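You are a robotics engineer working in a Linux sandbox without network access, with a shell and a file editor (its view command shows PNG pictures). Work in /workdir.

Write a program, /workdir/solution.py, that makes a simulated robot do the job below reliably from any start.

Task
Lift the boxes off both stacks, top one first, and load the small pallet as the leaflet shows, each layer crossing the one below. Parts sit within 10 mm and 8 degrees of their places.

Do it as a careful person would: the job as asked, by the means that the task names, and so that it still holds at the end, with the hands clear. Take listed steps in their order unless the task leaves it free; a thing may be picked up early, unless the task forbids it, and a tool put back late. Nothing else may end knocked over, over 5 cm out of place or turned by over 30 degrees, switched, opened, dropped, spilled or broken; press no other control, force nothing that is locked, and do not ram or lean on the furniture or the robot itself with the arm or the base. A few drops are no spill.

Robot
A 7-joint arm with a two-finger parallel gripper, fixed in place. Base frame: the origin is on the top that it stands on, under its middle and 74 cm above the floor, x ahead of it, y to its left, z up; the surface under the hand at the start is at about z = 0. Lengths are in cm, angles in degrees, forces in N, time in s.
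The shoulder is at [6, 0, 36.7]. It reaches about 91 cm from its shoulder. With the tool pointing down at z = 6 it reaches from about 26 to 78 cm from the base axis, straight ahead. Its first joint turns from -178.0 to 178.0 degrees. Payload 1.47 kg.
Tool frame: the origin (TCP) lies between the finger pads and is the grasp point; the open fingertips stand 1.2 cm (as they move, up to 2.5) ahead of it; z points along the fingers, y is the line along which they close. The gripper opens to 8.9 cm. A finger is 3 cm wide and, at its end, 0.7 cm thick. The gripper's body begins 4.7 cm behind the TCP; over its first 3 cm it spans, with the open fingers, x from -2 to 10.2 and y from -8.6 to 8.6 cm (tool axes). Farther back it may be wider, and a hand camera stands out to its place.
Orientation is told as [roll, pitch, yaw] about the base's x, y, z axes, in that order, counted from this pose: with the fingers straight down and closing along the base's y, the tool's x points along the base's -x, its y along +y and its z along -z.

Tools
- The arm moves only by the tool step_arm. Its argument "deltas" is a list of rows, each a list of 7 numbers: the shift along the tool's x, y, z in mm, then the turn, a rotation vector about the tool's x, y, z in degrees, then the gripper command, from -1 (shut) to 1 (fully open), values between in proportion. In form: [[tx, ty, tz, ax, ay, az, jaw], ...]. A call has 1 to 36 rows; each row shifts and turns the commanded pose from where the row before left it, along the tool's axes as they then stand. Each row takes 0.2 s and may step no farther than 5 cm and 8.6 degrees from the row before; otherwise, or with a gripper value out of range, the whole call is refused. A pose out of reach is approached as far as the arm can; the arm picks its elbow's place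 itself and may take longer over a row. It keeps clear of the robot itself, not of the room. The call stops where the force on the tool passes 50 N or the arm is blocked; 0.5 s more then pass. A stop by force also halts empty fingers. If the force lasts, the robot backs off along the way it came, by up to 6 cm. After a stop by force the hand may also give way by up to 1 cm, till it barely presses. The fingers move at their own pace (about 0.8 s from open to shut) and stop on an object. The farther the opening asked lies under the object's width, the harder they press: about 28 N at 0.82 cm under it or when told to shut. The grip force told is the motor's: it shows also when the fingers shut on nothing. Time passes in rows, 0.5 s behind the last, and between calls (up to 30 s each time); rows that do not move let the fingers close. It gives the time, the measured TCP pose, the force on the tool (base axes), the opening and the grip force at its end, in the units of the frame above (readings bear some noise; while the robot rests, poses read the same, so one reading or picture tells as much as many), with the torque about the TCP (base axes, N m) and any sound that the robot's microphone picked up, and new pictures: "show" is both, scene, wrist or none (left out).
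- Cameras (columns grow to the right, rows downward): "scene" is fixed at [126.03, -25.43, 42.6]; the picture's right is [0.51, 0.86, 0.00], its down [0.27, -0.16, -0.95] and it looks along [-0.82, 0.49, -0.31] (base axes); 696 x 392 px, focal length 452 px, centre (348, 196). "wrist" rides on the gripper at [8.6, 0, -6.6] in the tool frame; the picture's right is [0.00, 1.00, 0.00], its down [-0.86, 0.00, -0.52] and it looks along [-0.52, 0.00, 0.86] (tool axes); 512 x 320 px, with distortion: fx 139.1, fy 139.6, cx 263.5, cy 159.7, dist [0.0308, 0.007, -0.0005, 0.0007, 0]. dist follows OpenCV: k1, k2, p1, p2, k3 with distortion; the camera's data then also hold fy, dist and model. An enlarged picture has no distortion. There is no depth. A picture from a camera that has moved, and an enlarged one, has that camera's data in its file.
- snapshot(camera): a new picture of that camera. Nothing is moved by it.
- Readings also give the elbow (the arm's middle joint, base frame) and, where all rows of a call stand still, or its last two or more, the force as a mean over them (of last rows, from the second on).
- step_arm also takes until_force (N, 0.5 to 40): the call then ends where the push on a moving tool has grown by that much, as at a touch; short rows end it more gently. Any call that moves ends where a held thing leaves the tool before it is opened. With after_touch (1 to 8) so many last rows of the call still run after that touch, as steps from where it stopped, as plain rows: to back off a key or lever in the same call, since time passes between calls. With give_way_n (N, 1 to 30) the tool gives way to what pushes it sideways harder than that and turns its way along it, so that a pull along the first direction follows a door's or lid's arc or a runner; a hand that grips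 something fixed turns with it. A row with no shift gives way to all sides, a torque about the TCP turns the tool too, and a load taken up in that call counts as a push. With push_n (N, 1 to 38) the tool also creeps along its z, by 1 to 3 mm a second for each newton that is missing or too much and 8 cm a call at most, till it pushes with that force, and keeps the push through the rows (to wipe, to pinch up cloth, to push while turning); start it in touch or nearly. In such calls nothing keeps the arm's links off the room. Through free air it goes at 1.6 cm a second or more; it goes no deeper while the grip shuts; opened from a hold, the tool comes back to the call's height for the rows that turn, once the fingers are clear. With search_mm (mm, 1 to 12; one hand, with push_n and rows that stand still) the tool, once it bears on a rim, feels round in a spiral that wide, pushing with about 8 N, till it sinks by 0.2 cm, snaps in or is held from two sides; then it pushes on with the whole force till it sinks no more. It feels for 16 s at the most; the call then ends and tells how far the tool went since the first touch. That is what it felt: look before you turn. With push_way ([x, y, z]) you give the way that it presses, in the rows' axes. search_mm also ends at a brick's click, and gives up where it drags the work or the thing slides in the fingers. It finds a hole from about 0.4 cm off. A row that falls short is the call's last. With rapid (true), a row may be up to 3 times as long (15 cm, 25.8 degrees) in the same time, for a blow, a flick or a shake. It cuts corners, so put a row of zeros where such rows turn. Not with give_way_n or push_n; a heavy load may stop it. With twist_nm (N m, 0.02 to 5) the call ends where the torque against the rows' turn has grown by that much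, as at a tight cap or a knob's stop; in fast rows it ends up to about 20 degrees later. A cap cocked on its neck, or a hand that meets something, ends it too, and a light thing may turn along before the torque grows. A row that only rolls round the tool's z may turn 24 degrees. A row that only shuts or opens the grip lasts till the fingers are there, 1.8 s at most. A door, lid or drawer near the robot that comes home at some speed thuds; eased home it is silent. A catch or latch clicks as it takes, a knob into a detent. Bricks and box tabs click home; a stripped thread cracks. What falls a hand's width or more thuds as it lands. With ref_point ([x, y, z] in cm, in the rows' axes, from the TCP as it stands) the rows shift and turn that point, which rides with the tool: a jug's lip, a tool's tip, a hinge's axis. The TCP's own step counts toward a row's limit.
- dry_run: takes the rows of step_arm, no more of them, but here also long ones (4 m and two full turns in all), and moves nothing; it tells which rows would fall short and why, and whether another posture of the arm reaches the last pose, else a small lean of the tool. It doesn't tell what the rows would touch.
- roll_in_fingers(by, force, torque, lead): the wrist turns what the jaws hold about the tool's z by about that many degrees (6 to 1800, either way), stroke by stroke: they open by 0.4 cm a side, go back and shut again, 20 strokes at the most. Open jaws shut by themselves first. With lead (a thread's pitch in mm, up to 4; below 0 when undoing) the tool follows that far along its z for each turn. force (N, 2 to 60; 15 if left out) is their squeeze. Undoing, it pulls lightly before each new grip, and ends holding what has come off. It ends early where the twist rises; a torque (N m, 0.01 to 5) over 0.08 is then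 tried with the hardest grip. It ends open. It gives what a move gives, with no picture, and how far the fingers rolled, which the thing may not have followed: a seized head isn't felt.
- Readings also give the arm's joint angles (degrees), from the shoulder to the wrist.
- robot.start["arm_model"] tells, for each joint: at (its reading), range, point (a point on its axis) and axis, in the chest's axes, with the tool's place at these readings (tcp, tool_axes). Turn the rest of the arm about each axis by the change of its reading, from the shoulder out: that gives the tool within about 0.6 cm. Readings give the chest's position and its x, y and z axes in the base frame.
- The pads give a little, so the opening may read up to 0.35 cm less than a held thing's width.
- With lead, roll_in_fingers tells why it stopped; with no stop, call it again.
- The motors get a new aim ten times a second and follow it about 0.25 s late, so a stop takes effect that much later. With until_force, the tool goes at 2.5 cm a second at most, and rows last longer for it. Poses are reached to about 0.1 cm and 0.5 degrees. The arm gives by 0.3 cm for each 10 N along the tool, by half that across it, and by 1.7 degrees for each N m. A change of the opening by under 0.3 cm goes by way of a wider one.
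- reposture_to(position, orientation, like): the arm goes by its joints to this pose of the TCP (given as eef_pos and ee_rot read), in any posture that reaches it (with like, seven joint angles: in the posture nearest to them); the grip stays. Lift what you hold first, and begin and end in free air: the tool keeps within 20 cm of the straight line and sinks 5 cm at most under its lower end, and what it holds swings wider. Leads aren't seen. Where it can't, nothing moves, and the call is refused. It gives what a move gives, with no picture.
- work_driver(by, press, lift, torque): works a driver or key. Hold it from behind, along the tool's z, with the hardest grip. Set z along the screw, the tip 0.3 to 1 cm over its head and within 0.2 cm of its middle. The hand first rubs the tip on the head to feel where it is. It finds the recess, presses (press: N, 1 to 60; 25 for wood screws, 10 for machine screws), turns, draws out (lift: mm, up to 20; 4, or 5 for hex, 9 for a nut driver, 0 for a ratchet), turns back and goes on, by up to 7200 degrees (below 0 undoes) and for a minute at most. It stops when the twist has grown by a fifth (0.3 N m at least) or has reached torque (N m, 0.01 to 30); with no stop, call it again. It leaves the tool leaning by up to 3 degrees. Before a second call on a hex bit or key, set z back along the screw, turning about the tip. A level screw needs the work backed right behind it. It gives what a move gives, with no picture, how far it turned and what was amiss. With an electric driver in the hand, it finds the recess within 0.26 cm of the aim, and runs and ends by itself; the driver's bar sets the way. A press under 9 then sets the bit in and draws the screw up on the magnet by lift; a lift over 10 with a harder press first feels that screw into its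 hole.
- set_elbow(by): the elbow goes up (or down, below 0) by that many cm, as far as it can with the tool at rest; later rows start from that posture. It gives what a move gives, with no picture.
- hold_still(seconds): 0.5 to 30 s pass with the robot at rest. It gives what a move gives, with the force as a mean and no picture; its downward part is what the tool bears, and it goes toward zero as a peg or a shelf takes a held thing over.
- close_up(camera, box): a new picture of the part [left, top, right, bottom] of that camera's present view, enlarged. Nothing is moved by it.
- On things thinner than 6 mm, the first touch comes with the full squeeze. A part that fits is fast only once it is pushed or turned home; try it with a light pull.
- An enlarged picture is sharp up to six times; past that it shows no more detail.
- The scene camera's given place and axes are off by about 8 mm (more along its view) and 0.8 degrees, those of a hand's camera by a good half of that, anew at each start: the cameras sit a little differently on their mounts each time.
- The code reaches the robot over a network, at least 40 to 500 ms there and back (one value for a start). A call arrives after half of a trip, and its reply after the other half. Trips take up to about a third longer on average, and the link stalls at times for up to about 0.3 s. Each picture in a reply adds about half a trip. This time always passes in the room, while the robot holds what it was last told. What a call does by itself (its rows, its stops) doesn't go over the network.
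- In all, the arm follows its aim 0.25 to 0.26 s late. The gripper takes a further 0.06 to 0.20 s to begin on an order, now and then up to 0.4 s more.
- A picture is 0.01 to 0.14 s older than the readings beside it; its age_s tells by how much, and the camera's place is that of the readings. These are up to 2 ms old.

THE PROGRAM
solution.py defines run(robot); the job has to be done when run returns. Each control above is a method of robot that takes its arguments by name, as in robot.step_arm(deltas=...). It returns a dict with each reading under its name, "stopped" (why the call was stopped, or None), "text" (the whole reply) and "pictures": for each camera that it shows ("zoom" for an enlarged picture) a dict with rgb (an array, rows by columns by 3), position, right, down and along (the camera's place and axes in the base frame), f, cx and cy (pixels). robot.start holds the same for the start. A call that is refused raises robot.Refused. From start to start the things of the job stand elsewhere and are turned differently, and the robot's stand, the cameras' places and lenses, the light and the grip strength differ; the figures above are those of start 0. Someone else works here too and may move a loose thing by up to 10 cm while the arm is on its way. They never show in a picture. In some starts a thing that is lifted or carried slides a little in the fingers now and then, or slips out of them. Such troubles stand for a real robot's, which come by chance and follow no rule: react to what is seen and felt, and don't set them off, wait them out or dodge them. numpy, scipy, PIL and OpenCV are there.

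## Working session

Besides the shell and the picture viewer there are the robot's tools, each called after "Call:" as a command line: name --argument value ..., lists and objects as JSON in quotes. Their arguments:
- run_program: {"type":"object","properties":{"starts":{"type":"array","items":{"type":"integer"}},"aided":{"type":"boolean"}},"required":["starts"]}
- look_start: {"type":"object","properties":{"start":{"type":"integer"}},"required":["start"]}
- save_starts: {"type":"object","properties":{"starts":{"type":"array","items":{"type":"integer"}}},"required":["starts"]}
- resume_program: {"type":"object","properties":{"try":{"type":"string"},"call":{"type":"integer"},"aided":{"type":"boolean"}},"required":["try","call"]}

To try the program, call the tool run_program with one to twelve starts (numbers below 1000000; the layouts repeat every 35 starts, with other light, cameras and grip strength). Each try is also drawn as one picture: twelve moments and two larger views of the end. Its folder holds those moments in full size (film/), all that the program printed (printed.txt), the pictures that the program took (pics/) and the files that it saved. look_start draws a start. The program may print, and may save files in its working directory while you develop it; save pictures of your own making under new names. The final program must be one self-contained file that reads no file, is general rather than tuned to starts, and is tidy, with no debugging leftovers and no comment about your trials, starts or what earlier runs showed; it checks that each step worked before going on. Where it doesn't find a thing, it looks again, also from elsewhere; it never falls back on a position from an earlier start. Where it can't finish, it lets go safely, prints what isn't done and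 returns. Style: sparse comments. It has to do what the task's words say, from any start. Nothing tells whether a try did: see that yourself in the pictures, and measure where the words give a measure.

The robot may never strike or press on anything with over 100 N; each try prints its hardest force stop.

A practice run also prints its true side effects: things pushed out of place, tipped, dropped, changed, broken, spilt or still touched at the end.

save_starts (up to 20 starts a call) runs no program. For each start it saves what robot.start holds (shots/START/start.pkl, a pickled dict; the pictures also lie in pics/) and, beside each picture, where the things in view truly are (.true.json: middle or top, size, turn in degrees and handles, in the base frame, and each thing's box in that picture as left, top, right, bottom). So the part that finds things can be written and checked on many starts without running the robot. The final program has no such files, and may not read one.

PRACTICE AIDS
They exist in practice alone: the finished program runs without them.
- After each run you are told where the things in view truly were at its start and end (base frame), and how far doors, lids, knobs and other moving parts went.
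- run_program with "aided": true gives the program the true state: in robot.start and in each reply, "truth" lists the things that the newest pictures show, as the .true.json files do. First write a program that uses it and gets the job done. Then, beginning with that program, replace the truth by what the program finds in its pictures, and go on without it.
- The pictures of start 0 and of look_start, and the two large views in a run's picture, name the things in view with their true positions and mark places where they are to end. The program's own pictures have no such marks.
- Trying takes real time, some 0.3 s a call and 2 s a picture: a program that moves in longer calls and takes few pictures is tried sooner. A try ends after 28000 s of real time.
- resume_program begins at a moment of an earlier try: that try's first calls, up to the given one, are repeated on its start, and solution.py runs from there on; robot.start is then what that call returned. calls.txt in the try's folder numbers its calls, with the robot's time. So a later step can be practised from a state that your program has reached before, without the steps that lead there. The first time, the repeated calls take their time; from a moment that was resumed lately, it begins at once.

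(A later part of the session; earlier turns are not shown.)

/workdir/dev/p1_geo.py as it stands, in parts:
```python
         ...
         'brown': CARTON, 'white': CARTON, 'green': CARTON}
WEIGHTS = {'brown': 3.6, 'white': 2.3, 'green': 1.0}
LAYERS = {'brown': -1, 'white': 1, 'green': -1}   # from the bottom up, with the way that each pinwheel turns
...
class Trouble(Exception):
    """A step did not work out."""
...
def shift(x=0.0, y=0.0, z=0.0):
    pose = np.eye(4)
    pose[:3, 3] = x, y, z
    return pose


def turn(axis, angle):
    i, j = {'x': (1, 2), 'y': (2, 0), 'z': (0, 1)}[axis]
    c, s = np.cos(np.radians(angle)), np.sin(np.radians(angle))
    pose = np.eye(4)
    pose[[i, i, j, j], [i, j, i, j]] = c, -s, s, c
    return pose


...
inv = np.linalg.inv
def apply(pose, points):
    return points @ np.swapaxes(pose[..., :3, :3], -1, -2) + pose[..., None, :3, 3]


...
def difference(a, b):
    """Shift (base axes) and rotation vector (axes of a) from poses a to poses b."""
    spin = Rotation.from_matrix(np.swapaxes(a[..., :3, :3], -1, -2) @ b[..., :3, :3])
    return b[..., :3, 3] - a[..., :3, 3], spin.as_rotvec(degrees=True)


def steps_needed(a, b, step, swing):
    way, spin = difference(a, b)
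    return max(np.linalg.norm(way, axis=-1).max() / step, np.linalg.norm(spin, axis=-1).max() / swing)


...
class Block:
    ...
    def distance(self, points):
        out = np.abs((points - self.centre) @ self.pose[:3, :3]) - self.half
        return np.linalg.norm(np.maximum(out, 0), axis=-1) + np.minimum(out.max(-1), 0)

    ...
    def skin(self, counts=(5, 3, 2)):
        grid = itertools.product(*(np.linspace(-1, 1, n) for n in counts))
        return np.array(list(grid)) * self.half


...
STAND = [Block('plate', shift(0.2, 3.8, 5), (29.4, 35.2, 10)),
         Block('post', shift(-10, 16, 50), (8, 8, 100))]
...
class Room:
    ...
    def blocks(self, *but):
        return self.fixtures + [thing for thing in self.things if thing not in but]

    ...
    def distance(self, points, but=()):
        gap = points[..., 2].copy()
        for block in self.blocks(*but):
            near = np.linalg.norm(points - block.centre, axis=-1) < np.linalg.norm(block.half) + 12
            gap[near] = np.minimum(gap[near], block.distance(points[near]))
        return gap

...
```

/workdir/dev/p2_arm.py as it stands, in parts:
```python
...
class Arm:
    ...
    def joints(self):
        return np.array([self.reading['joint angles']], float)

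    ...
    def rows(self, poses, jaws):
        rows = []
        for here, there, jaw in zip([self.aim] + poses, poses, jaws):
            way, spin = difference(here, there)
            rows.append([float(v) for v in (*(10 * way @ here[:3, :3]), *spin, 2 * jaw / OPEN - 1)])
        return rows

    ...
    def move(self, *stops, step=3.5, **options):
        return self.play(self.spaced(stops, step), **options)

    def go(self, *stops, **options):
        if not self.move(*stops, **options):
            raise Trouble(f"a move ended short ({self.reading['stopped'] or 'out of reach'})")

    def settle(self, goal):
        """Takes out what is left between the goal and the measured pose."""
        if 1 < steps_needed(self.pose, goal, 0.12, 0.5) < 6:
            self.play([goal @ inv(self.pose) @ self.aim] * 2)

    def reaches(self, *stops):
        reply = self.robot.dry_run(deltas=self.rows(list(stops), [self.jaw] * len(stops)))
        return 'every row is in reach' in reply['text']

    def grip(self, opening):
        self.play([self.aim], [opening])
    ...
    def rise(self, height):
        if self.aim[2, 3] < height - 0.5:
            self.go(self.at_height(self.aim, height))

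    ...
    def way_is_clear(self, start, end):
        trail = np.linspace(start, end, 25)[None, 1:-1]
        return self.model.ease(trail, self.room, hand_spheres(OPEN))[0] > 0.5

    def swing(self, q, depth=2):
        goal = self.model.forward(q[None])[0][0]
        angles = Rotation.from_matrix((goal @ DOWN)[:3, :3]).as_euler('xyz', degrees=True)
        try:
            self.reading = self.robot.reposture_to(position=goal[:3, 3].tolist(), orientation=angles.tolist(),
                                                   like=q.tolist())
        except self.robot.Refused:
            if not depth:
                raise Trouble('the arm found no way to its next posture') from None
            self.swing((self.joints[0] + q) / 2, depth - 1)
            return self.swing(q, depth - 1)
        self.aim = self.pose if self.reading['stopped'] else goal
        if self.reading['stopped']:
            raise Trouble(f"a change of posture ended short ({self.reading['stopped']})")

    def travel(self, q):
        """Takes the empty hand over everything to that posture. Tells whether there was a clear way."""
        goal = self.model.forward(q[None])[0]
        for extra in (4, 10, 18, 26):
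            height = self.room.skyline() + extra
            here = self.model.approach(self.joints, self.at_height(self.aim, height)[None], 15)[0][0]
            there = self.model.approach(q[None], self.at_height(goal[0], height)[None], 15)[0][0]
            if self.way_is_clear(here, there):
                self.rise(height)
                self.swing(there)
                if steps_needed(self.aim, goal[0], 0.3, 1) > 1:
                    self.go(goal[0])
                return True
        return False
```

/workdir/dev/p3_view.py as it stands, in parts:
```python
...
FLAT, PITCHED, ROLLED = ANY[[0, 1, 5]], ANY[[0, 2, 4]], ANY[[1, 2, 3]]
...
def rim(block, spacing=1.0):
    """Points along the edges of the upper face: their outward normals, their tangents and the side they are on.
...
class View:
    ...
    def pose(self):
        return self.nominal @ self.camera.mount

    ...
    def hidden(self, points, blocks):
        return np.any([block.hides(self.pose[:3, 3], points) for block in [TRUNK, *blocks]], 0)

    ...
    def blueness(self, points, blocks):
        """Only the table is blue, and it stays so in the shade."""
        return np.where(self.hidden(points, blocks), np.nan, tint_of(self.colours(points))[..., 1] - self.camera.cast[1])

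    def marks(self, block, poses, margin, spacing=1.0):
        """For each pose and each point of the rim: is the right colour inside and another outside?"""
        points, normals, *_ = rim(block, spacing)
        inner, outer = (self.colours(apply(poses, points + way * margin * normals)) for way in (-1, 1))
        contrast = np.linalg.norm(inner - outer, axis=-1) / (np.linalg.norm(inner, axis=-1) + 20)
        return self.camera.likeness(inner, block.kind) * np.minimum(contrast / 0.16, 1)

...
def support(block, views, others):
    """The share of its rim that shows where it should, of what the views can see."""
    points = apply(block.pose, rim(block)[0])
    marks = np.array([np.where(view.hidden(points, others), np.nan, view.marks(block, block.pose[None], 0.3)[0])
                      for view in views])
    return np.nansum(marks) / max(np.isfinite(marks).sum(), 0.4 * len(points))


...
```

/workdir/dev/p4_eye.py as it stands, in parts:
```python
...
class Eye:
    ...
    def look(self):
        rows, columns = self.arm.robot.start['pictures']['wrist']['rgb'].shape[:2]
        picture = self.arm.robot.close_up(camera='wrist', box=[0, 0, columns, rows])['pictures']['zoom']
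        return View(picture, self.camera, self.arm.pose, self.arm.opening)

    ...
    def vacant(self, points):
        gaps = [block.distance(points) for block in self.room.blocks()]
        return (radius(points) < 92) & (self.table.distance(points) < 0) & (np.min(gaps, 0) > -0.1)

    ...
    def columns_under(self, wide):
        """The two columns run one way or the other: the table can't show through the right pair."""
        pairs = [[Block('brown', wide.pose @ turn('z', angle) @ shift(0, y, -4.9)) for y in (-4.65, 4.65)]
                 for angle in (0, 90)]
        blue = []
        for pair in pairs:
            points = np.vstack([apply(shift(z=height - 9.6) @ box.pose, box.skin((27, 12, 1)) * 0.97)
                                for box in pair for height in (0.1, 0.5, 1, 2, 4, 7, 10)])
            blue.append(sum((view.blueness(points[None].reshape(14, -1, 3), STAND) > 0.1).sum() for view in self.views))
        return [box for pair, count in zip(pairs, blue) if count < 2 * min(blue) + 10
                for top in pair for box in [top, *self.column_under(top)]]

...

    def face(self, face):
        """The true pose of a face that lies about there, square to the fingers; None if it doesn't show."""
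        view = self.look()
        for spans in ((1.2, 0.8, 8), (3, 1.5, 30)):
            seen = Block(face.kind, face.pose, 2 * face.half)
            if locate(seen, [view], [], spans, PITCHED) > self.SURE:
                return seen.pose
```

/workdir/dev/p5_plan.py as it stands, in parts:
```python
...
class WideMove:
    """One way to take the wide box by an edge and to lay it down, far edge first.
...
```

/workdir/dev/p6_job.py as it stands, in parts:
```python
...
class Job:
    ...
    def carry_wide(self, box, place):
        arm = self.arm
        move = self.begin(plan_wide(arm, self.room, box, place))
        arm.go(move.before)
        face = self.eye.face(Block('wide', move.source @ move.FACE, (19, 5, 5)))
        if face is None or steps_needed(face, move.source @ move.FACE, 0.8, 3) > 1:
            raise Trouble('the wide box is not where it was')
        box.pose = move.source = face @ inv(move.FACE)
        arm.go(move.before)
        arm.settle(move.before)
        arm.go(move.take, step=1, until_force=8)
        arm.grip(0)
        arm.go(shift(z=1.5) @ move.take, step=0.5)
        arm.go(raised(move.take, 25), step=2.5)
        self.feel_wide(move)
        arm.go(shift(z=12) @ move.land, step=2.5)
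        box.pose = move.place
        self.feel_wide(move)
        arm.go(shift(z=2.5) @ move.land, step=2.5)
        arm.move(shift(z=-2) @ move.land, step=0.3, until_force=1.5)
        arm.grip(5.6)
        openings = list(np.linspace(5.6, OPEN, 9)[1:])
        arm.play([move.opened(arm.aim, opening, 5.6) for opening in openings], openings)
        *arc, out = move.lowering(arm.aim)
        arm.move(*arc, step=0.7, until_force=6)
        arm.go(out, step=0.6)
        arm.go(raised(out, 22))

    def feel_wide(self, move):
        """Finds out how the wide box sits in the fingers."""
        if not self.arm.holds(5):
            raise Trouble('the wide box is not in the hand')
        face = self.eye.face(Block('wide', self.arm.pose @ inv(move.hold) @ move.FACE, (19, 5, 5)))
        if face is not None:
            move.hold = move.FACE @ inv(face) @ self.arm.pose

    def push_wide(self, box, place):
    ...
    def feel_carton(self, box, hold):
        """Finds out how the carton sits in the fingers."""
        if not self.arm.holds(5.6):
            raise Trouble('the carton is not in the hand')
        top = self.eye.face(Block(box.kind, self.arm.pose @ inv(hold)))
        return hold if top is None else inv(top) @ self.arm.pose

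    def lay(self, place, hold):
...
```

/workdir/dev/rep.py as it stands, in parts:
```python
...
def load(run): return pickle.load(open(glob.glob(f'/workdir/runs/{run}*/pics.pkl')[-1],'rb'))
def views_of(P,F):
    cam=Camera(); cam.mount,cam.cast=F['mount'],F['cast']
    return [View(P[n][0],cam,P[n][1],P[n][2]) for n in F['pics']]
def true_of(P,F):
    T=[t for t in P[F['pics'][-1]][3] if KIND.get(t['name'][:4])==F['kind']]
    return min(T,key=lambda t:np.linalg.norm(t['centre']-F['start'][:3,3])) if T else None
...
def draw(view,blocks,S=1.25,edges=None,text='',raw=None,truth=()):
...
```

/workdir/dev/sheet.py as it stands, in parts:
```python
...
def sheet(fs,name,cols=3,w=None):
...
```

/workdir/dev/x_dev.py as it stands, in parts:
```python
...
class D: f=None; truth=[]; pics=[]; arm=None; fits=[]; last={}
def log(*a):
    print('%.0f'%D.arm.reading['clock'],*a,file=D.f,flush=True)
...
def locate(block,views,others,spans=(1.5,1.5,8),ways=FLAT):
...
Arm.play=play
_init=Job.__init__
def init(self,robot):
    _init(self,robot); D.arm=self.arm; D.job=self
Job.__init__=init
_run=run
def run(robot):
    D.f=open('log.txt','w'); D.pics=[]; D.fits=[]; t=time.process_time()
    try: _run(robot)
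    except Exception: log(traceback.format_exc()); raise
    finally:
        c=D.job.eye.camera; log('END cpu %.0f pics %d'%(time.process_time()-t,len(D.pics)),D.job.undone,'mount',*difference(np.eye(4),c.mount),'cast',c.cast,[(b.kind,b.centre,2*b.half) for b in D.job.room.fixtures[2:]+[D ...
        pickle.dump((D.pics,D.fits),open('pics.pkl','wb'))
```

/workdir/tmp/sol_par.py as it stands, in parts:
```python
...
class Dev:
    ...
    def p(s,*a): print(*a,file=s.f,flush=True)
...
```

```bash
cd /workdir; ls runs | tail -5; cut -c1-210 runs/017_start145/log.txt | head -90; cat dev/rep.py; cat dev/t_free.py; cat dev/t_hand2.py
```

```text
016_start107
016_start108
016_start109
017_start141
017_start145
0 survey 
4     scan<find_pallet pallet pic [0] sup 0.81 moved [-0.1  -0.02  0.  ] [0. 0. 1.] | [42.45  2.92  1.55]
16     find_pallet<survey pallet pic [0] sup 0.81 moved [-0.   -0.01  0.  ] [0. 0. 0.] | err 0.13 [ 0.06  0.11 -0.05] yaw 0.2 tilt 0/0
16     find_pallet<survey pallet pic [1] sup 0.91 moved [-0.15  0.16  0.  ] [0. 0. 0.] | err 0.22 [-0.17  0.12 -0.05] yaw 0.3 tilt 0/0
16     find_pallet<survey pallet pic [2] sup 0.90 moved [0.06 0.07 0.  ] [0. 0. 0.] | err 0.22 [ 0.05  0.21 -0.05] yaw 0.4 tilt 0/0
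16     find_pallet<survey pallet pic [3] sup 0.92 moved [-0.09 -0.11  0.  ] [0. 0. 0.] | err 0.08 [ 0.06 -0.03 -0.05] yaw 0.2 tilt 0/0
23 map_table 
23     scan<map_table leaflet pic [0, 1, 2, 3, 4, 5] sup 0.83 moved [ 0.23  0.37 -0.64] [-0. -2. -1.] | [37.03 42.81 13.3 ]
23 find 
23     scan<find wide pic [0, 1, 2, 3, 4, 5] sup 0.80 moved [-0.09  0.12  0.  ] [ 0.  0. -0.] | [ 25.36 -19.04  16.9 ]
34     confirm<check wide pic [6] sup 0.71 moved [0.16 0.25 0.  ] [ 0.  0. -0.] | err 0.02 [-0.01  0.01  0.  ] yaw 0.5 tilt 0/0
34 find 
34     scan<find brown pic [0, 1, 2, 3, 4, 5, 6] sup 0.91 moved [0.14 0.17 0.  ] [ 0.  0. -0.] | [51.87 23.68 12.  ]
34     scan<find brown pic [0, 1, 2, 3, 4, 5, 6] sup 0.73 moved [-0.06 -0.21  0.  ] [ 0.  0. -2.] | [66.7  14.93 12.  ]
38     confirm<check brown pic [7] sup 0.96 moved [-0.15 -0.14  0.  ] [0. 0. 0.] | err 0.13 [-0.13 -0.    0.  ] yaw 0.9 tilt 0/0
40     confirm<check brown pic [8] sup 0.96 moved [-0.26  0.32  0.  ] [0. 0. 0.] | err 0.24 [-0.24 -0.    0.  ] yaw 1.1 tilt 0/0
40 load_wide 
40 carry_wide 
48    wide plan depth 1.6 tilt 24 skew 0 heading 90 [-68.  49. -27.  88.  39. 139. -81.]
50     face<carry_wide wide pic [9] sup 0.99 moved [ 0.28 -0.   -0.46] [-0. -2. -0.] | err 0.61 [-0.26  0.56  0.  ] yaw 1.9 tilt 0/0
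59     face<feel_wide wide pic [10] sup 0.96 moved [-0.11 -0.   -0.01] [-0.  2.  0.] | err 0.45 [0.03 0.45 0.02] yaw -0.4 tilt 0/0
64     face<feel_wide wide pic [11] sup 0.70 moved [ 0.07  0.   -0.32] [-0. -1. -0.] | err 0.37 [-0.36  0.08 -0.  ] yaw -0.1 tilt 24/25
80 recover 
82     confirm<check wide pic [12] sup 0.82 moved [ 0.16 -0.2   0.  ] [0. 0. 0.] | err 0.12 [-0.12  0.01 -0.  ] yaw 0.3 tilt 0/0
82 find 
84     scan<find brown pic [13] sup 0.85 moved [0.13 0.09 0.  ] [0. 0. 1.] | [ 23.35 -23.03  12.  ]
84     scan<find brown pic [13] sup 0.85 moved [0.37 0.04 0.  ] [0. 0. 2.] | [66.5  14.87 12.  ]
84     scan<find brown pic [13] sup 0.76 moved [ 0.13 -0.01  0.  ] [ 0.  0. -0.] | [52.04 23.62 12.  ]
84     scan<find brown pic [13] sup 0.82 moved [ 0.07 -0.47  0.  ] [ 0.  0. -0.] | [ 27.13 -14.54  12.  ]
87     confirm<check brown pic [14] sup 0.95 moved [0.12 0.   0.  ] [0. 0. 0.] | err 0.07 [-0.07  0.02  0.  ] yaw -0.2 tilt 0/0
89     confirm<check brown pic [15] sup 0.90 moved [0.09 0.02 0.  ] [ 0.  0. -0.] | err 0.06 [-0.06 -0.02  0.  ] yaw 0.5 tilt 0/0
89 load_layer 
91 carry_carton brown [52.04 23.54 12.  ] o0 R0 p-0 -> [49.29  0.27] q [ 25  16   3 115  -1  49 -48]
93     confirm<carry_carton brown pic [16] sup 0.97 moved [-0.12 -0.06  0.  ] [ 0.  0. -0.] | err 0.10 [-0.04 -0.09  0.  ] yaw 0.4 tilt 0/0
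103     face<feel_carton brown pic [17] sup 0.69 moved [ 0.68  0.   -0.72] [-0. -9. -0.] | err 0.92 [ 0.08  0.61 -0.69] yaw 0.2 tilt 9/0
105     face<feel_carton brown pic [18] sup 0.91 moved [-0.05  0.   -0.42] [ 0. -4.  0.] | err 1.32 [ 0.33  0.33 -1.24] yaw 0.1 tilt 4/9
116     confirm<carry_carton brown pic [19] sup 0.98 moved [-0.78 -0.07  0.  ] [ 0.  0. -0.] | err 0.17 [-0.11 -0.13 -0.  ] yaw 0.1 tilt 0/0
118 carry_carton brown [48.79 -0.33 10.5 ] o0 R0 p-0 -> [49.29  0.27] q [ 11   3 -12 136   1  42 -46]
118     confirm<carry_carton brown pic [20] sup 0.99 moved [-0.02  0.01  0.  ] [0. 0. 0.] | err 0.19 [-0.13 -0.15 -0.  ] yaw 0.1 tilt 0/0
127     face<feel_carton brown pic [21] sup 0.83 moved [ 0.56 -0.   -0.82] [ -0. -10.   0.] | err 0.90 [ 0.23  0.23 -0.83] yaw 0.1 tilt 10/0
128     face<feel_carton brown pic [22] sup 0.93 moved [ 0.22 -0.   -0.34] [ 0. -4. -0.] | err 1.30 [ 0.32  0.28 -1.23] yaw 0.1 tilt 4/10
139     confirm<carry_carton brown pic [23] sup 0.97 moved [-0.67 -0.05  0.  ] [ 0.  0. -0.] | err 0.20 [-0.15 -0.14 -0.  ] yaw 0.2 tilt 0/0
140 carry_carton brown [48.85 -0.24 10.5 ] o0 R0 p-0 -> [49.29  0.27] q [ 11   3 -11 136   1  41 -46]
141     confirm<carry_carton brown pic [24] sup 1.00 moved [-0.01 -0.01  0.  ] [0. 0. 0.] | err 0.21 [-0.14 -0.16 -0.  ] yaw 0.3 tilt 0/0
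150     face<feel_carton brown pic [25] sup 0.72 moved [ 0.57 -0.   -0.81] [ 0. -9. -0.] | err 0.86 [ 0.18  0.22 -0.81] yaw 0.3 tilt 9/0
151     face<feel_carton brown pic [26] sup 0.94 moved [ 0.21  0.   -0.4 ] [ 0. -4. -0.] | err 1.27 [ 0.26  0.32 -1.2 ] yaw 0.2 tilt 4/9
161     confirm<carry_carton brown pic [27] sup 0.98 moved [-0.81  0.06  0.  ] [0. 0. 0.] | err 0.13 [-0.12 -0.06 -0.  ] yaw -0.5 tilt 0/0
162 carry_carton brown [48.68 -0.26 10.5 ] o0 R0 p-0 -> [49.29  0.27] q [ 10   3 -10 136   1  41 -46]
163     confirm<carry_carton brown pic [28] sup 0.99 moved [ 0.   -0.01  0.  ] [0. 0. 0.] | err 0.12 [-0.11 -0.07 -0.  ] yaw -0.3 tilt 0/0
173     face<feel_carton brown pic [29] sup 0.75 moved [-0.04 -0.   -0.07] [-0. -0.  0.] | err 0.22 [-0.13 -0.17 -0.03] yaw -0.4 tilt 0/0
174     face<feel_carton brown pic [30] sup 0.83 moved [ 0.6   0.   -0.88] [ -0. -10.   0.] | err 1.00 [ 0.27  0.25 -0.93] yaw -0.0 tilt 10/0
184     confirm<carry_carton brown pic [31] sup 0.98 moved [-0.63 -0.08  0.  ] [0. 0. 0.] | err 0.23 [-0.19 -0.13 -0.  ] yaw -0.5 tilt 0/0
187 carry_carton brown [ 27.04 -14.52  12.  ] o0 R0 p-15 -> [35.42  5.45] q [-31 -14  -1 150  -3  59  -6]
187     confirm<carry_carton brown pic [32] sup 0.86 moved [0.3  0.04 0.  ] [ 0.  0. -0.] | err 0.36 [-0.35  0.07  0.  ] yaw 0.5 tilt 0/0
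198     face<feel_carton brown pic [33] sup 0.40 moved [ 0.86 -0.   -0.87] [ 0. -8.  0.] | err 1.55 [-1.15  0.51 -0.91] yaw 0.5 tilt 9/0
198     face<feel_carton brown pic [33] sup 0.70 moved [-1.74 -0.   -0.98] [ 0. 12. -0.] | err 1.68 [ 1.21 -0.57 -1.02] yaw 0.5 tilt 12/0
201     face<feel_carton brown pic [34] sup 0.82 moved [ 0.23 -0.    0.29] [-0. -3.  0.] | err 1.29 [ 0.67  0.64 -0.91] yaw 0.2 tilt 3/11
210     confirm<carry_carton brown pic [35] sup 0.91 moved [ 1.25 -0.01  0.  ] [0. 0. 0.] | err 0.14 [-0.07 -0.12 -0.  ] yaw 0.7 tilt 0/0
212 carry_carton brown [34.53  4.58 10.5 ] o0 R0 p-15 -> [35.42  5.45] q [ 16  -8   0 147  -9  55 -23]
213     confirm<carry_carton brown pic [36] sup 0.96 moved [ 0.04 -0.06  0.  ] [ 0.  0. -0.] | err 0.18 [-0.14 -0.11 -0.  ] yaw 0.6 tilt 0/0
221     face<feel_carton brown pic [37] sup 0.77 moved [ 0.22  0.   -0.29] [-0. -3. -0.] | err 0.39 [-0.24 -0.23 -0.21] yaw 0.5 tilt 3/0
222     face<feel_carton brown pic [38] sup 0.72 moved [ 0.37 -0.   -0.81] [-0. -7. -0.] | err 1.26 [-0.43 -0.51 -1.07] yaw 0.4 tilt 7/3
232     confirm<carry_carton brown pic [39] sup 0.94 moved [-0.57 -0.03  0.  ] [0. 0. 0.] | err 0.16 [-0.11 -0.12 -0.  ] yaw 0.5 tilt 0/0
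236 carry_carton brown [66.45 14.73 12.  ] o-1.8 R0 p-0 -> [44.95  9.8 ] q [ 12  34   0  88   0  58 106]
237     confirm<carry_carton brown pic [40] sup 0.97 moved [ 0.07 -0.01  0.  ] [ 0.  0. -0.] | err 0.17 [-0.13  0.1   0.  ] yaw 0.6 tilt 0/0
247     face<feel_carton brown pic [41] sup 0.54 moved [ 0.87 -0.   -1.28] [-0. -3. -0.] | err 1.66 [ 0.02  0.88 -1.41] yaw 0.4 tilt 3/0
247     face<feel_carton brown pic [41] sup 0.32 moved [ 0.72  0.   -2.06] [ -0. -17.  -0.] | err 2.31 [ 0.01  0.73 -2.19] yaw 0.3 tilt 16/0
249     face<feel_carton brown pic [42] sup 0.33 moved [ 0.94 -0.   -0.43] [-0. -7.  0.] | err 1.11 [-0.69  0.68 -0.55] yaw 0.2 tilt 7/0
249     face<feel_carton brown pic [42] sup 0.30 moved [ 0.34 -0.   -0.55] [ -0. -19.   0.] | err 0.77 [-0.26  0.25 -0.67] yaw 0.1 tilt 19/0
259     confirm<carry_carton brown pic [43] sup 0.88 moved [0.17 0.15 0.  ] [ 0.  0. -0.] | err 0.18 [-0.18  0.01 -0.  ] yaw 0.2 tilt 0/0
262 carry_carton brown [ 23.23 -22.98  12.  ] o-1.8 R0 p-0 -> [39.76 -4.08] q [-50 -23  -1 159   0  44 -28]
263     confirm<carry_carton brown pic [44] sup 0.93 moved [0.07 0.05 0.  ] [ 0.  0. -0.] | err 0.15 [-0.15 -0.    0.  ] yaw -0.3 tilt 0/0
274     face<feel_carton brown pic [45] sup 0.54 moved [-0.3   0.   -0.34] [ 0.  1. -0.] | err 0.24 [ 0.15 -0.07 -0.18] yaw -0.4 tilt 1/0
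274     face<feel_carton brown pic [45] sup 0.42 moved [-0.17 -0.   -0.11] [ 0. -1.  0.] | err 0.06 [ 0.02 -0.02  0.05] yaw -0.4 tilt 1/0
280     face<feel_carton brown pic [46] sup 0.29 moved [-0.53  0.    0.02] [ 0. -0.  0.] | err 0.33 [-0.22  0.22  0.11] yaw 0.1 tilt 0/0
280     face<feel_carton brown pic [46] sup 0.35 moved [ 1.86  0.   -1.93] [  0. -13.   0.] | err 2.77 [ 1.47 -1.46 -1.84] yaw 0.1 tilt 13/0
290     confirm<carry_carton brown pic [47] sup 0.78 moved [ 0.01 -0.01  0.  ] [ 0.  0. -0.] | err 0.11 [ 0.06 -0.1  -0.  ] yaw 0.2 tilt 0/0
290 inspect 
294     confirm<inspect brown pic [48] sup 0.93 moved [0.26 0.06 0.  ] [0. 0. 0.] | err 0.11 [-0.06  0.09 -0.  ] yaw 0.7 tilt 0/0
294     confirm<inspect brown pic [48] sup 0.88 moved [-0.   -0.01  0.  ] [0. 0. 0.] | err 0.17 [-0.17  0.01 -0.  ] yaw 0.2 tilt 0/0
294     confirm<inspect brown pic [48] sup 0.81 moved [-0.17 -0.09  0.  ] [ 0.  0. -0.] | err 0.13 [-0.12 -0.04 -0.  ] yaw -0.1 tilt 0/0
294     confirm<inspect brown pic [48] sup 0.84 moved [ 0.36 -0.05  0.  ] [ 0.  0. -0.] | err 0.20 [-0.2  -0.04 -0.  ] yaw 0.1 tilt 0/0
294 load_layer 
297 carry_carton white [51.97 23.5   7.2 ] o0 R0 p-0 -> [44.99 -4.06] q [ 26  21   2 117  -1  42 -49]
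299     confirm<carry_carton white pic [49] sup 0.99 moved [0.22 0.05 0.  ] [ 0.  0. -1.] | err 0.14 [-0.12 -0.08  0.  ] yaw 0.2 tilt 0/0
308     face<feel_carton white pic [50] sup 0.68 moved [ 0.63 -0.   -0.83] [-0. -9.  0.] | err 0.99 [ 0.15  0.61 -0.76] yaw 0.3 tilt 9/0
311     face<feel_carton white pic [51] sup 0.85 moved [ 0.04  0.   -0.85] [ 0. -5.  0.] | err 1.40 [ 0.39  0.32 -1.31] yaw 0.2 tilt 5/10
322     confirm<carry_carton white pic [52] sup 0.90 moved [-1.11 -0.16  0.  ] [0. 0. 1.] | err 0.10 [-0.07 -0.06 -0.  ] yaw 0.0 tilt 0/0
323 carry_carton white [44.33 -4.96 15.3 ] o0 R0 p-0 -> [44.99 -4.06] q [ -7 -10   0 141   0  49 -54]
324     confirm<carry_carton white pic [53] sup 0.93 moved [-0.01 -0.01  0.  ] [ 0.  0. -0.] | err 0.10 [-0.07 -0.07 -0.  ] yaw -0.1 tilt 0/0
import pickle,sys,glob,time
for n in ('p1_geo','p2_arm','p3_view','p4_eye','p5_plan','p6_job'): exec(open(f'/workdir/dev/{n}.py').read())
np.set_printoptions(precision=2,suppress=True,linewidth=200)
sys.path.insert(0,'/workdir/dev'); from sheet import sheet
KIND={'wide':'wide','brow':'brown','whit':'white','gree':'green','smal':'pallet'}
def load(run): return pickle.load(open(glob.glob(f'/workdir/runs/{run}*/pics.pkl')[-1],'rb'))
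def views_of(P,F):
    cam=Camera(); cam.mount,cam.cast=F['mount'],F['cast']
    return [View(P[n][0],cam,P[n][1],P[n][2]) for n in F['pics']]
def true_of(P,F):
    T=[t for t in P[F['pics'][-1]][3] if KIND.get(t['name'][:4])==F['kind']]
    return min(T,key=lambda t:np.linalg.norm(t['centre']-F['start'][:3,3])) if T else None
def others_of(F): return [Block(*o) for o in F['others']]
def draw(view,blocks,S=1.25,edges=None,text='',raw=None,truth=()):
    im=cv2.resize(np.nan_to_num(view.image[...,::-1],nan=90).astype(np.uint8) if raw is None else np.ascontiguousarray(raw[...,::-1]),None,fx=S,fy=S,interpolation=cv2.INTER_CUBIC)
    for bs,col in((truth,(0,255,0)),(blocks,(0,0,255))):
      for b in bs:
        for p in view.pixels(apply(b.pose,rim(b,0.5)[0])): cv2.circle(im,tuple(np.clip((p+.5)*S,-99,9999).astype(int)),1,col,-1)
    if edges:
      for b in blocks:
        for p in view.edges(b,edges,[])[1]: cv2.circle(im,tuple(((p+.5)*S).astype(int)),2,(255,0,0),-1)
    cv2.putText(im,text,(4,int(310*S)),0,0.6,(0,255,255),2)
    return im
if __name__=='__main__':
    P,FF=load(sys.argv[1]); ims=[]
    for n in map(int,sys.argv[2:]):
        Fs=[F for F in FF if F['pics']==[n]]
        if not Fs:
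            ims.append(cv2.resize(np.ascontiguousarray(P[n][0]['rgb'][...,::-1]),None,fx=1.25,fy=1.25)); continue
        F=Fs[0]; v=views_of(P,F)[0]
        ims.append(draw(v,[Block(F['kind'],F['end'],F['size'])],edges=0.3,text='%d %.2f'%(n,F['sup']),truth=[Block(F['kind'],F['start'],F['size'])]))
    sheet(ims,'/workdir/tmp/s.png',3)
exec(open('/workdir/dev/rep.py').read().split("if __name__")[0])
for run in sys.argv[1:]:
    P,FF=load(run); o=[]
    for F in FF:
        if not F['who'].startswith('confirm') or F['pics'][0]>95: continue
        t=true_of(P,F); v=views_of(P,F); b=Block(F['kind'],F['end']); s=refine(b,v,others_of(F),ANY); d=difference(F['end'],b.pose)
        bad=t is None or t['tilt']>2 or abs(t['centre'][2]-F['end'][2,3])>0.5
        if bad or steps_needed(F['end'],b.pose,0.6,4)>1: print(F['pics'],F['who'],F['kind'],'%.2f->%.2f'%(F['sup'],s),d[0],d[1].round(),'true dz',t and (round(t['centre'][2]-F['end'][2,3],1),t['tilt']))
        if not bad: o.append(np.r_[d])
    print(np.mean(o,0),np.std(o,0))
exec(open('/workdir/dev/rep.py').read().split("if __name__")[0])
cases=[]
for run in sys.argv[1:]:
    P,FF=load(run); done=set()
    for F in FF:
        n=F['pics'][0]
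        if not F['who'].startswith('face') or n in done or F['kind']=='wide': continue
        done.add(n); t=true_of(P,F); v=views_of(P,F)
        if t is None or t['tilt']>2: continue
        base=shift(*t['centre'])@turn('z',t['yaw']); d=(F['start'][:3,3]-base[:3,3])@base[:3,1]; base=base@shift(0,d)
        if apply(inv(base),v[0].pose[None,:3,3])[0,0]<0: base=base@turn('z',180)
        cases.append((n,F['kind'],base,v,apply(inv(base),v[0].pose[None,:3,3])[0]))
for size in ((13,5.6,4.8),(12.8,5.6,4.8),(12.8,5.5,4.8),(12.6,5.5,4.7)):
    o=[]
    for n,kind,base,v,c in cases:
        b=Block(kind,base,size,end_seen=int(c[0]>8)); s=locate(b,v,[],(1.5,1,10),PITCHED); d=difference(base,b.pose)
        o.append((*(d[0]@base[:3,:3])[[0,2]],d[1][1],s))
    o=np.array(o); print(size,'mean',o.mean(0),'std',o.std(0)); print('  x',o[:,0])
print('  c',np.array([c[0] for *_,c in cases]))
```

```bash
cd /workdir; cut -c1-230 runs/017_start141/log.txt | tail -22; tail -12 runs/017_start141/calls.txt | cut -c1-400; cat dev/t_plan.py; cat dev/build.py
```

```text
23 map_table 
23     scan<map_table leaflet pic [0, 1, 2, 3, 4, 5] sup 0.89 moved [ 0.66 -0.11  0.19] [-0. -0. -0.] | [53.16  1.5  13.3 ]
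23 find 
23     scan<find wide pic [0, 1, 2, 3, 4, 5] sup 0.92 moved [ 0.28 -0.03  0.  ] [0. 0. 1.] | [  7.22 -38.45  16.9 ]
34     confirm<check wide pic [6] sup 0.95 moved [-0.05 -0.07  0.  ] [0. 0. 0.] | err 0.15 [-0.13 -0.08  0.  ] yaw -0.1 tilt 0/0
34 find 
34     scan<find brown pic [0, 1, 2, 3, 4, 5, 6] sup 0.70 moved [-0.27 -0.34  0.  ] [ 0.  0. -1.] | [ 53.42 -40.56  12.  ]
34     scan<find brown pic [0, 1, 2, 3, 4, 5, 6] sup 0.62 moved [-0.38 -0.37  0.  ] [ 0.  0. -3.] | [ 56.03 -22.46  12.  ]
40     confirm<check brown pic [7] sup 0.96 moved [-0.01  0.08  0.  ] [ 0.  0. -0.] | err 0.18 [-0.14 -0.11  0.  ] yaw -0.2 tilt 0/0
43     confirm<check brown pic [8] sup 0.97 moved [-0.02  0.09  0.  ] [0. 0. 0.] | err 0.18 [-0.11 -0.14  0.  ] yaw -0.1 tilt 0/0
43 load_wide 
43 carry_wide 
50    wide plan depth 1.6 tilt 24 skew 0 heading 90 [-114.   44.  -32.  100.   61.  131.  110.]
52     face<carry_wide wide pic [9] sup 0.94 moved [ 0.01 -0.   -0.34] [-0.  2. -0.] | err 0.38 [ 0.19 -0.33  0.  ] yaw -2.1 tilt 0/0
64     face<feel_wide wide pic [10] sup 0.92 moved [-0.05 -0.   -0.01] [ 0. -0.  0.] | err 0.40 [ 0.15 -0.37 -0.06] yaw -1.7 tilt 0/0
68     face<feel_wide wide pic [11] sup 0.92 moved [ 0.2  -0.    0.14] [ 0. -1.  0.] | err 0.06 [-0.03 -0.03 -0.04] yaw -0.3 tilt 24/24
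86 recover 
90     confirm<check wide pic [12] sup 0.98 moved [0.27 0.08 0.  ] [ 0.  0. -0.] | err 0.16 [-0.07 -0.14  0.  ] yaw -0.4 tilt 0/0
90 find 
93 !! TROUBLE the arm found no way to its next posture | raise Trouble('the arm found no way to its next posture') fr [19.31, -32.44, 42.37] o 8.81 F [0.4, 0.7, 0.3] 
93 let_go 
98 END cpu 15 pics 13 ['wide', 'brown', 'white', 'green'] mount [ 0.18 -0.23  0.48] [ 0.06  0.06 -0.44] cast [-0.06  0.07] [('leaflet', array([53.16,  1.5 , 13.3 ]), array([42. , 30.5,  0.4])), ('wall', array([31.73, 32.89,  0.  ]
33 74.2 s step_arm
34 76.0 s step_arm
35 78.4 s step_arm
36 82.0 s step_arm
37 84.4 s step_arm
38 86.4 s step_arm
39 89.6 s reposture_to
40 89.9 s close_up
41 92.7 s reposture_to
42 96.5 s step_arm
43 97.5 s step_arm
44 98.5 s step_arm
import sys,pickle,time
for n in ('p1_geo','p2_arm','p3_view','p4_eye','p5_plan','p6_job','x_layouts'): exec(open(f'/workdir/dev/{n}.py').read())
KIND={'wide':'wide','brow':'brown','whit':'white','gree':'green','smal':'pallet'}
class R: pass
def setup(k):
    r=R(); r.start=pickle.load(open(f'/workdir/shots/{k}/start.pkl','rb')); job=Job(r); room=job.room; T=LAYOUTS[k]
    room.things=[Block(KIND[t['name'][:4]],shift(*t['centre'])@turn('z',t['yaw'])) for t in T if t['name'][:4] in KIND]
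    P=job.pallet; bench=shift(*P.centre[:2])@turn('z',yaw_of(P.pose)); L=[t for t in T if 'leaflet' in t['name']]
    lp=shift(*L[0]['centre'][:2])@turn('z',L[0]['yaw']) if L else bench@shift(16,30)
    room.fixtures+=[Block('leaflet',lp@shift(0,-2,13.3)@turn('x',60)),Block('wall',bench@shift(0,61),(240,10,130))]
    job.bench=bench
    return job
if __name__=='__main__':
  for k in map(int,sys.argv[1:]):
    job=setup(k); arm,room,pal=job.arm,job.room,job.pallet; t=time.time(); out=[]
    w=room.of_kind('wide')[0]; place=pal.pose@shift(z=4.05); P=plan_wide(arm,room,w,place)
    if P:
        m=P[0][0]; hand=hand_spheres(OPEN); r=m.route
        gap=min(room.clearance(line(*r[:2]),hand).min(),room.clearance(line(*r[1:]),hand[BEHIND_PADS],[w]).min())
        radio=Block('r',job.bench@shift(-62,42,10),(8,8,20)); q,_=arm.model.follow(P[0][1][None],np.array([r])); pts=arm.model.forward(q[0])[1]
        out.append('W n%d d%.1f s%.0f t%d h%.0f g%.1f radio %.0f'%(len(P),m.depth,np.degrees(np.arctan2(m.hold[1,2],m.hold[0,2])),m.tilt,wrap(yaw_of(m.place)-yaw_of(pal.pose)),gap,radio.distance(pts).min()-6))
    else: out.append('W NONE')
    ok=''
    for a in range(0,360,90):
        w.pose=place@turn('z',a)@shift(-0.8); ok+='+' if plan_push(arm,room,w,place) else '-'
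    out.append(ok); w.pose=place
    for kind in LAYERS:
        tries=dict.fromkeys(room.of_kind(kind),0); places=slots(pal,kind)
        while (tasks:=job.tasks(tries,places)):
            b,P=next(((b,P) for b,free in tasks if (P:=plan_carton(arm,room,b,free))),(None,None))
            if b is None: b,free=tasks[0]; out.append(kind+' NONE r%.0f'%radius(b.centre)); b.pose=free[0]; continue
            (g,end),q=P[0]; pitch=np.degrees(np.arcsin(-g.lean[0,2]))
            if abs(pitch)>16 or abs(g.roll)>8 or abs(g.offset)>3: out.append('%s r%.0f o%g p%.0f R%d'%(kind[0],radius(b.centre),g.offset,pitch,g.roll))
            b.pose=end
    print(k,'%.0fs'%(time.time()-t),' | '.join(out),flush=True)
import sys
open('/workdir/solution.py','w').write(''.join(open('/workdir/dev/'+n+'.py').read() for n in sys.argv[1:]))
```

```bash
cd /workdir/dev; cat > t_pal.py <<'E'
exec(open('/workdir/dev/rep.py').read().split("if __name__")[0])
ims=[]
for run in ('017_start141','017_start145'):
    P,FF=load(run); pal=[F for F in FF if F['kind']=='pallet'][-1]['end']
    for n in (10,11,12):
        F=[F for F in FF if F['pics']==[n]][0]; v=views_of(P,F)[0]
        w=Block('wide',F['end']@inv(WideMove.FACE) if n<12 else F['end']); p=Block('pallet',pal)
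        pts=apply(p.pose,rim(p)[0]); m=np.where(v.hidden(pts,[w]),np.nan,v.marks(p,p.pose[None],0.3)[0])
        print(run,n,'visible',np.isfinite(m).mean().round(2),'mean',np.nanmean(m).round(2),support(p,[v],[w]))
        ims.append(draw(v,[p],text=str(n)))
sheet(ims,'/workdir/tmp/s.png',3)
E
OMP_NUM_THREADS=1 python3 t_pal.py
```

```text
017_start141 10 visible 0.82 mean 0.75 0.7476568325871682
017_start141 11 visible 0.98 mean 0.92 0.9194839411579974
017_start141 12 visible 0.16 mean 0.81 0.33398085432201474
017_start145 10 visible 1.0 mean 0.68 0.6762729297024592
017_start145 11 visible 0.96 mean 0.94 0.9383528926957322
017_start145 12 visible 0.08 mean 0.9 0.1801112068241554
```

View /workdir/tmp/s.png

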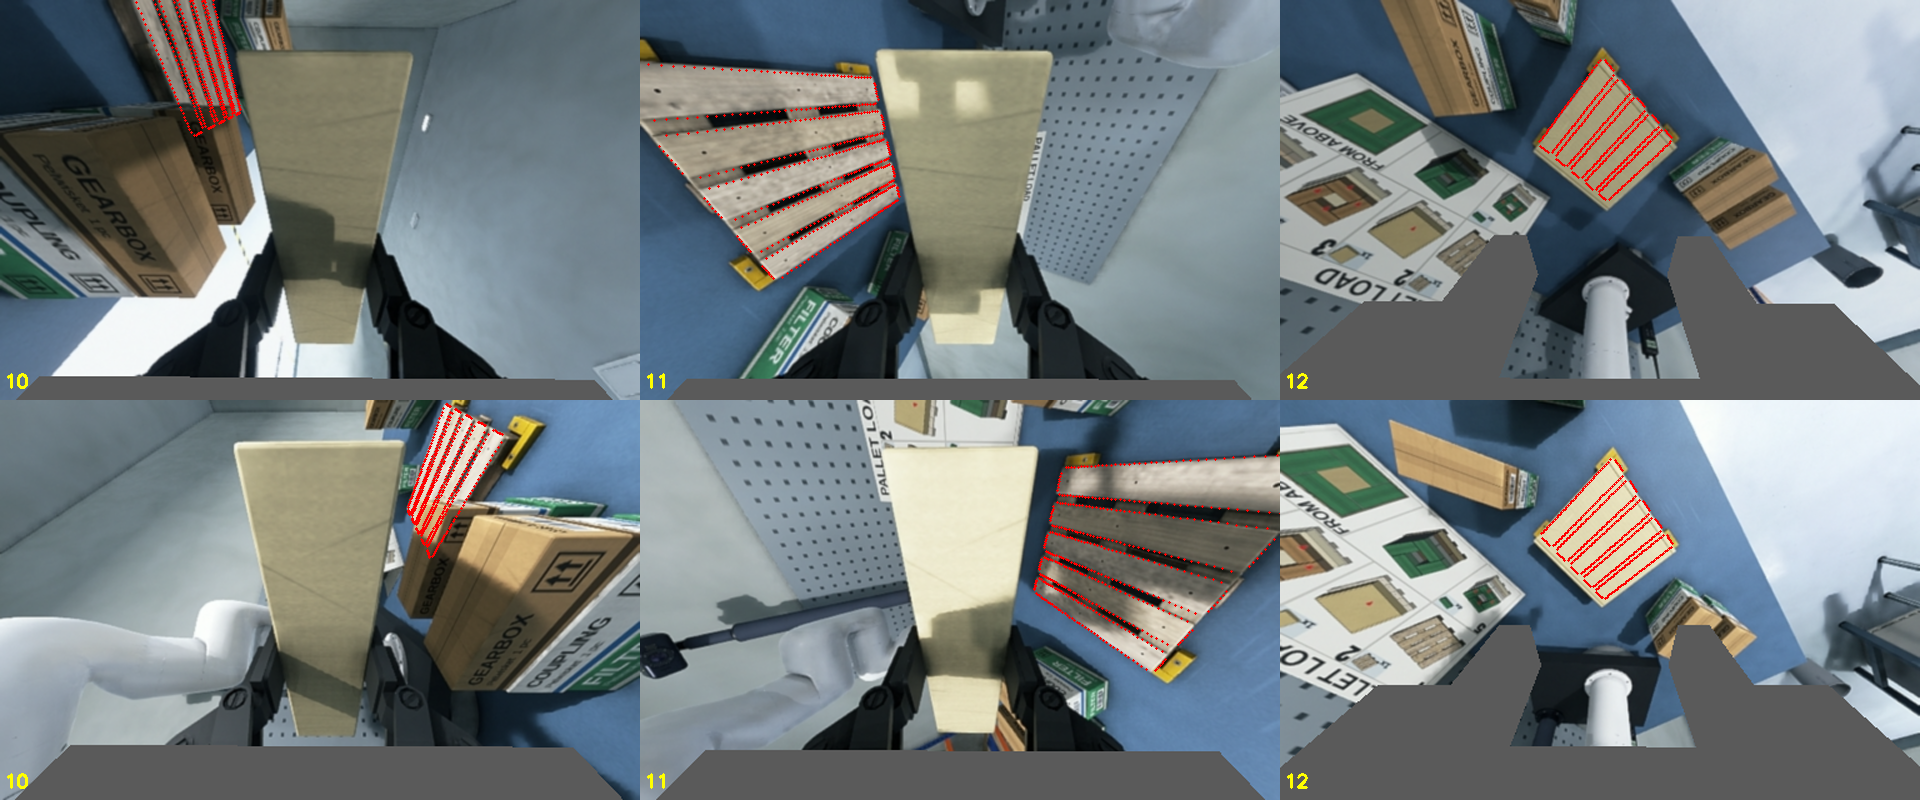

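```bash
cd /workdir/dev; mkdir -p bak; cp p*.py x_dev.py bak/; python3 - <<'E'
import re
def sub(f,a,b,n=1):
    s=open(f).read(); assert s.count(a)>=1,(f,a); open(f,'w').write(s.replace(a,b) if n==0 else s.replace(a,b,n))
# arm
sub('p2_arm.py','''    def reaches(self, *stops):
        reply = self.robot.dry_run(deltas=self.rows(list(stops), [self.jaw] * len(stops)))
        return 'every row is in reach' in reply['text']

''','')
sub('p2_arm.py','''    def swing(self, q, depth=2):
''','''    def swing(self, q, depth=2):
        """Goes by the joints to that posture, if need be in stages. Tells whether the arm got there."""
''')
sub('p2_arm.py','''            if not depth:
                raise Trouble('the arm found no way to its next posture') from None
            self.swing((self.joints[0] + q) / 2, depth - 1)
            return self.swing(q, depth - 1)
''','''            return depth > 0 and self.swing((self.joints[0] + q) / 2, depth - 1) and self.swing(q, depth - 1)
''')
sub('p2_arm.py','''            raise Trouble(f"a change of posture ended short ({self.reading['stopped']})")
''','''            raise Trouble(f"a change of posture ended short ({self.reading['stopped']})")
        return True
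''')
sub('p2_arm.py','''            if self.way_is_clear(here, there):
                self.rise(height)
                self.swing(there)
                if steps_needed(self.aim, goal[0], 0.3, 1) > 1:
                    self.go(goal[0])
                return True
''','''            if not self.way_is_clear(here, there):
                continue
            self.rise(height)
            if self.swing(there):
                return steps_needed(self.aim, goal[0], 0.3, 1) < 1 or self.move(goal[0])
''')
# eye
sub('p4_eye.py','''        gaps = [block.distance(points) for block in self.room.blocks()]
''','''        gaps = [block.distance(points - (0, 0, 1)) for block in self.room.blocks()]
''')
sub('p4_eye.py','''            points = np.vstack([apply(shift(z=height - 9.6) @ box.pose, box.skin((27, 12, 1)) * 0.97)
                                for box in pair for height in (0.1, 0.5, 1, 2, 4, 7, 10)])
            blue.append(sum((view.blueness(points[None].reshape(14, -1, 3), STAND) > 0.1).sum() for view in self.views))
''','''            points = np.array([apply(shift(z=height - 9.6) @ box.pose, box.skin((27, 12, 1)) * 0.97)
                               for box in pair for height in (0.1, 0.5, 1, 2, 4, 7, 10)])
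            blue.append(sum((view.blueness(points, STAND) > 0.1).sum() for view in self.views))
''')
s=open('p4_eye.py').read()
s=s[:s.index('    def face(self, face):')]+'''    def face(self, kind, pose, size):
        """The true pose of a face that lies about there, square to the fingers; None if it doesn't show."""
        view = self.look()
        beyond = apply(inv(pose), view.pose[None, :3, 3])[0, 0]
        for spans in ((1.5, 1, 10), (3, 1.5, 30)):
            seen = Block(kind, pose, size, end_seen=np.sign(beyond) * (abs(beyond) > size[0] / 2 + 1.5))
            if locate(seen, [view], [], spans, PITCHED) > self.SURE:
                return seen.pose
'''
open('p4_eye.py','w').write(s)
sub('p6_job.py','''        face = self.eye.face(Block('wide', move.source @ move.FACE, (19, 5, 5)))
        if face is None or steps_needed(face, move.source @ move.FACE, 0.8, 3) > 1:
            raise Trouble('the wide box is not where it was')
        box.pose = move.source = face @ inv(move.FACE)
        arm.go(move.before)
        arm.settle(move.before)
''','''        arm.settle(move.before)
        face = self.eye.face('wide', move.source @ move.FACE, FLANK)
        if face is None or steps_needed(face, move.source @ move.FACE, 1, 5) > 1:
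            raise Trouble('the wide box is not where it was')
''')
sub('p6_job.py','''        face = self.eye.face(Block('wide', self.arm.pose @ inv(move.hold) @ move.FACE, (19, 5, 5)))
        if face is not None:
            move.hold = move.FACE @ inv(face) @ self.arm.pose
''','''        expected = self.arm.pose @ inv(move.hold) @ move.FACE
        face = self.eye.face('wide', expected, FLANK)
        if face is not None and steps_needed(face, expected, 0.4, 2) > 1:
            move.hold = move.FACE @ inv(face) @ self.arm.pose
''')
sub('p6_job.py','''        top = self.eye.face(Block(box.kind, self.arm.pose @ inv(hold)))
        return hold if top is None else inv(top) @ self.arm.pose
''','''        expected = self.arm.pose @ inv(hold)
        top = self.eye.face(box.kind, expected, LID)
        return hold if top is None or steps_needed(top, expected, 0.35, 2.5) < 1 else inv(top) @ self.arm.pose
''')
sub('p1_geo.py','''WEIGHTS =''','''LID, FLANK = (12.7, 5.5, 4.7), (18.7, 4.8, 5.0)   # a carton's top and the wide box's side, less their round edges
WEIGHTS =''')
sub('x_dev.py','''_init=Job.__init__
def init(self,robot):
    _init(self,robot); D.arm=self.arm; D.job=self
''','''_init=Job.__init__
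class Spy:
    def __init__(s,r): s.r=r
    def __getattr__(s,n): return getattr(s.r,n)
    def reposture_to(s,**k):
        try: return s.r.reposture_to(**k)
        except s.r.Refused as e:
            log('      refused',str(e)[:200],D.arm.joints[0].round(),np.round(k['like']),np.round(k['position'])); raise
def init(self,robot):
    _init(self,Spy(robot)); D.arm=self.arm; D.job=self
''')
E
cat > t_hand3.py <<'E'
exec(open('/workdir/dev/rep.py').read().split("if __name__")[0])
for run in sys.argv[1:]:
    P,FF=load(run); done=set()
    for F in FF:
        n=F['pics'][0]
        if not F['who'].startswith('face') or n in done: continue
        done.add(n); t=true_of(P,F); v=views_of(P,F)
        if F['kind']=='wide':
            pose=F['start']; size=FLANK
        else:
            if t is None or t['tilt']>2: continue
            base=shift(*t['centre'])@turn('z',t['yaw']); d=(F['start'][:3,3]-base[:3,3])@base[:3,1]; pose=base@shift(0,d); size=LID
        beyond=apply(inv(pose),v[0].pose[None,:3,3])[0,0]
        b=Block(F['kind'],pose,size,end_seen=np.sign(beyond)*(abs(beyond)>size[0]/2+1.5)); s=locate(b,v,[],(1.5,1,10),PITCHED); d=difference(pose,b.pose)
        print(n,F['kind'],'%.1f sup %.2f'%(beyond,s),d[0]@pose[:3,:3],d[1].round(1))
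E
OMP_NUM_THREADS=1 python3 t_hand3.py 017_start141 017_start145 | head -60
```

```text
9 wide 8.5 sup 0.95 [0.16 0.   0.05] [0.  0.7 0. ]
10 wide 8.5 sup 0.89 [0.09 0.   0.18] [ 0.  -0.9  0. ]
11 wide 8.8 sup 0.93 [ 0.34 -0.    0.31] [ 0.  -1.4  0. ]
9 wide -8.3 sup 0.99 [ 0.12 -0.   -0.08] [-0.  -0.3  0. ]
10 wide -8.4 sup 0.94 [-0.17  0.    0.37] [-0.   1.2  0. ]
11 wide -8.7 sup 0.78 [-0.04  0.   -0.04] [ 0.  -1.6  0. ]
17 brown 8.3 sup 0.93 [0.02 0.   0.24] [-0.  -0.2 -0. ]
21 brown 8.1 sup 0.86 [-0.16 -0.    0.15] [-0.   0.1  0. ]
25 brown 8.1 sup 0.86 [-0.14  0.    0.14] [ 0. -0.  0.]
29 brown 8.2 sup 0.86 [-0.1  -0.    0.12] [-0.  -0.3 -0. ]
30 brown 8.2 sup 0.80 [-0.12  0.    0.08] [ 0.  -0.1 -0. ]
33 brown -10.0 sup 0.57 [ 0.    0.   -0.29] [-0.  -5.1  0. ]
37 brown -10.3 sup 0.89 [-0.01  0.    0.21] [0.  0.3 0. ]
41 brown -10.3 sup 0.87 [-0.01 -0.    0.03] [-0.   1.3 -0. ]
42 brown -10.2 sup 0.79 [ 0.22 -0.   -0.1 ] [ 0.   0.7 -0. ]
45 brown -10.0 sup 0.93 [0.17 0.   0.06] [-0.  -0.6 -0. ]
46 brown -10.1 sup 0.74 [-0.06  0.    0.19] [ 0.   0.8 -0. ]
50 white 8.4 sup 0.86 [ 0.  -0.   0.2] [-0.  0. -0.]
54 white 8.2 sup 0.83 [-0.05 -0.    0.26] [ 0.   0.3 -0. ]
58 white 8.3 sup 0.75 [-0.06 -0.    0.13] [ 0.  -0.1 -0. ]
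62 white 8.3 sup 0.84 [-0.06 -0.    0.14] [-0.  -0.2  0. ]
66 white 8.3 sup 0.78 [-0.05  0.    0.19] [-0.  -0.5 -0. ]
70 white -10.1 sup 0.84 [0.1  0.   0.15] [ 0.  -0.2  0. ]
71 white -9.9 sup 0.86 [ 0.01 -0.    0.26] [-0.   1.6  0. ]
74 white -6.9 sup 0.85 [-0.06 -0.    0.08] [-0.  -2.2  0. ]
75 white -6.9 sup 0.77 [ 0.02 -0.    0.18] [ 0.  -2.8 -0. ]
79 white -10.2 sup 0.87 [ 0.07 -0.    0.14] [0.  1.1 0. ]
80 white -10.2 sup 0.82 [ 0.1  -0.    0.06] [ 0.  -0.1 -0. ]
86 green 8.3 sup 0.86 [0.02 0.   0.16] [-0.   0.2  0. ]
```

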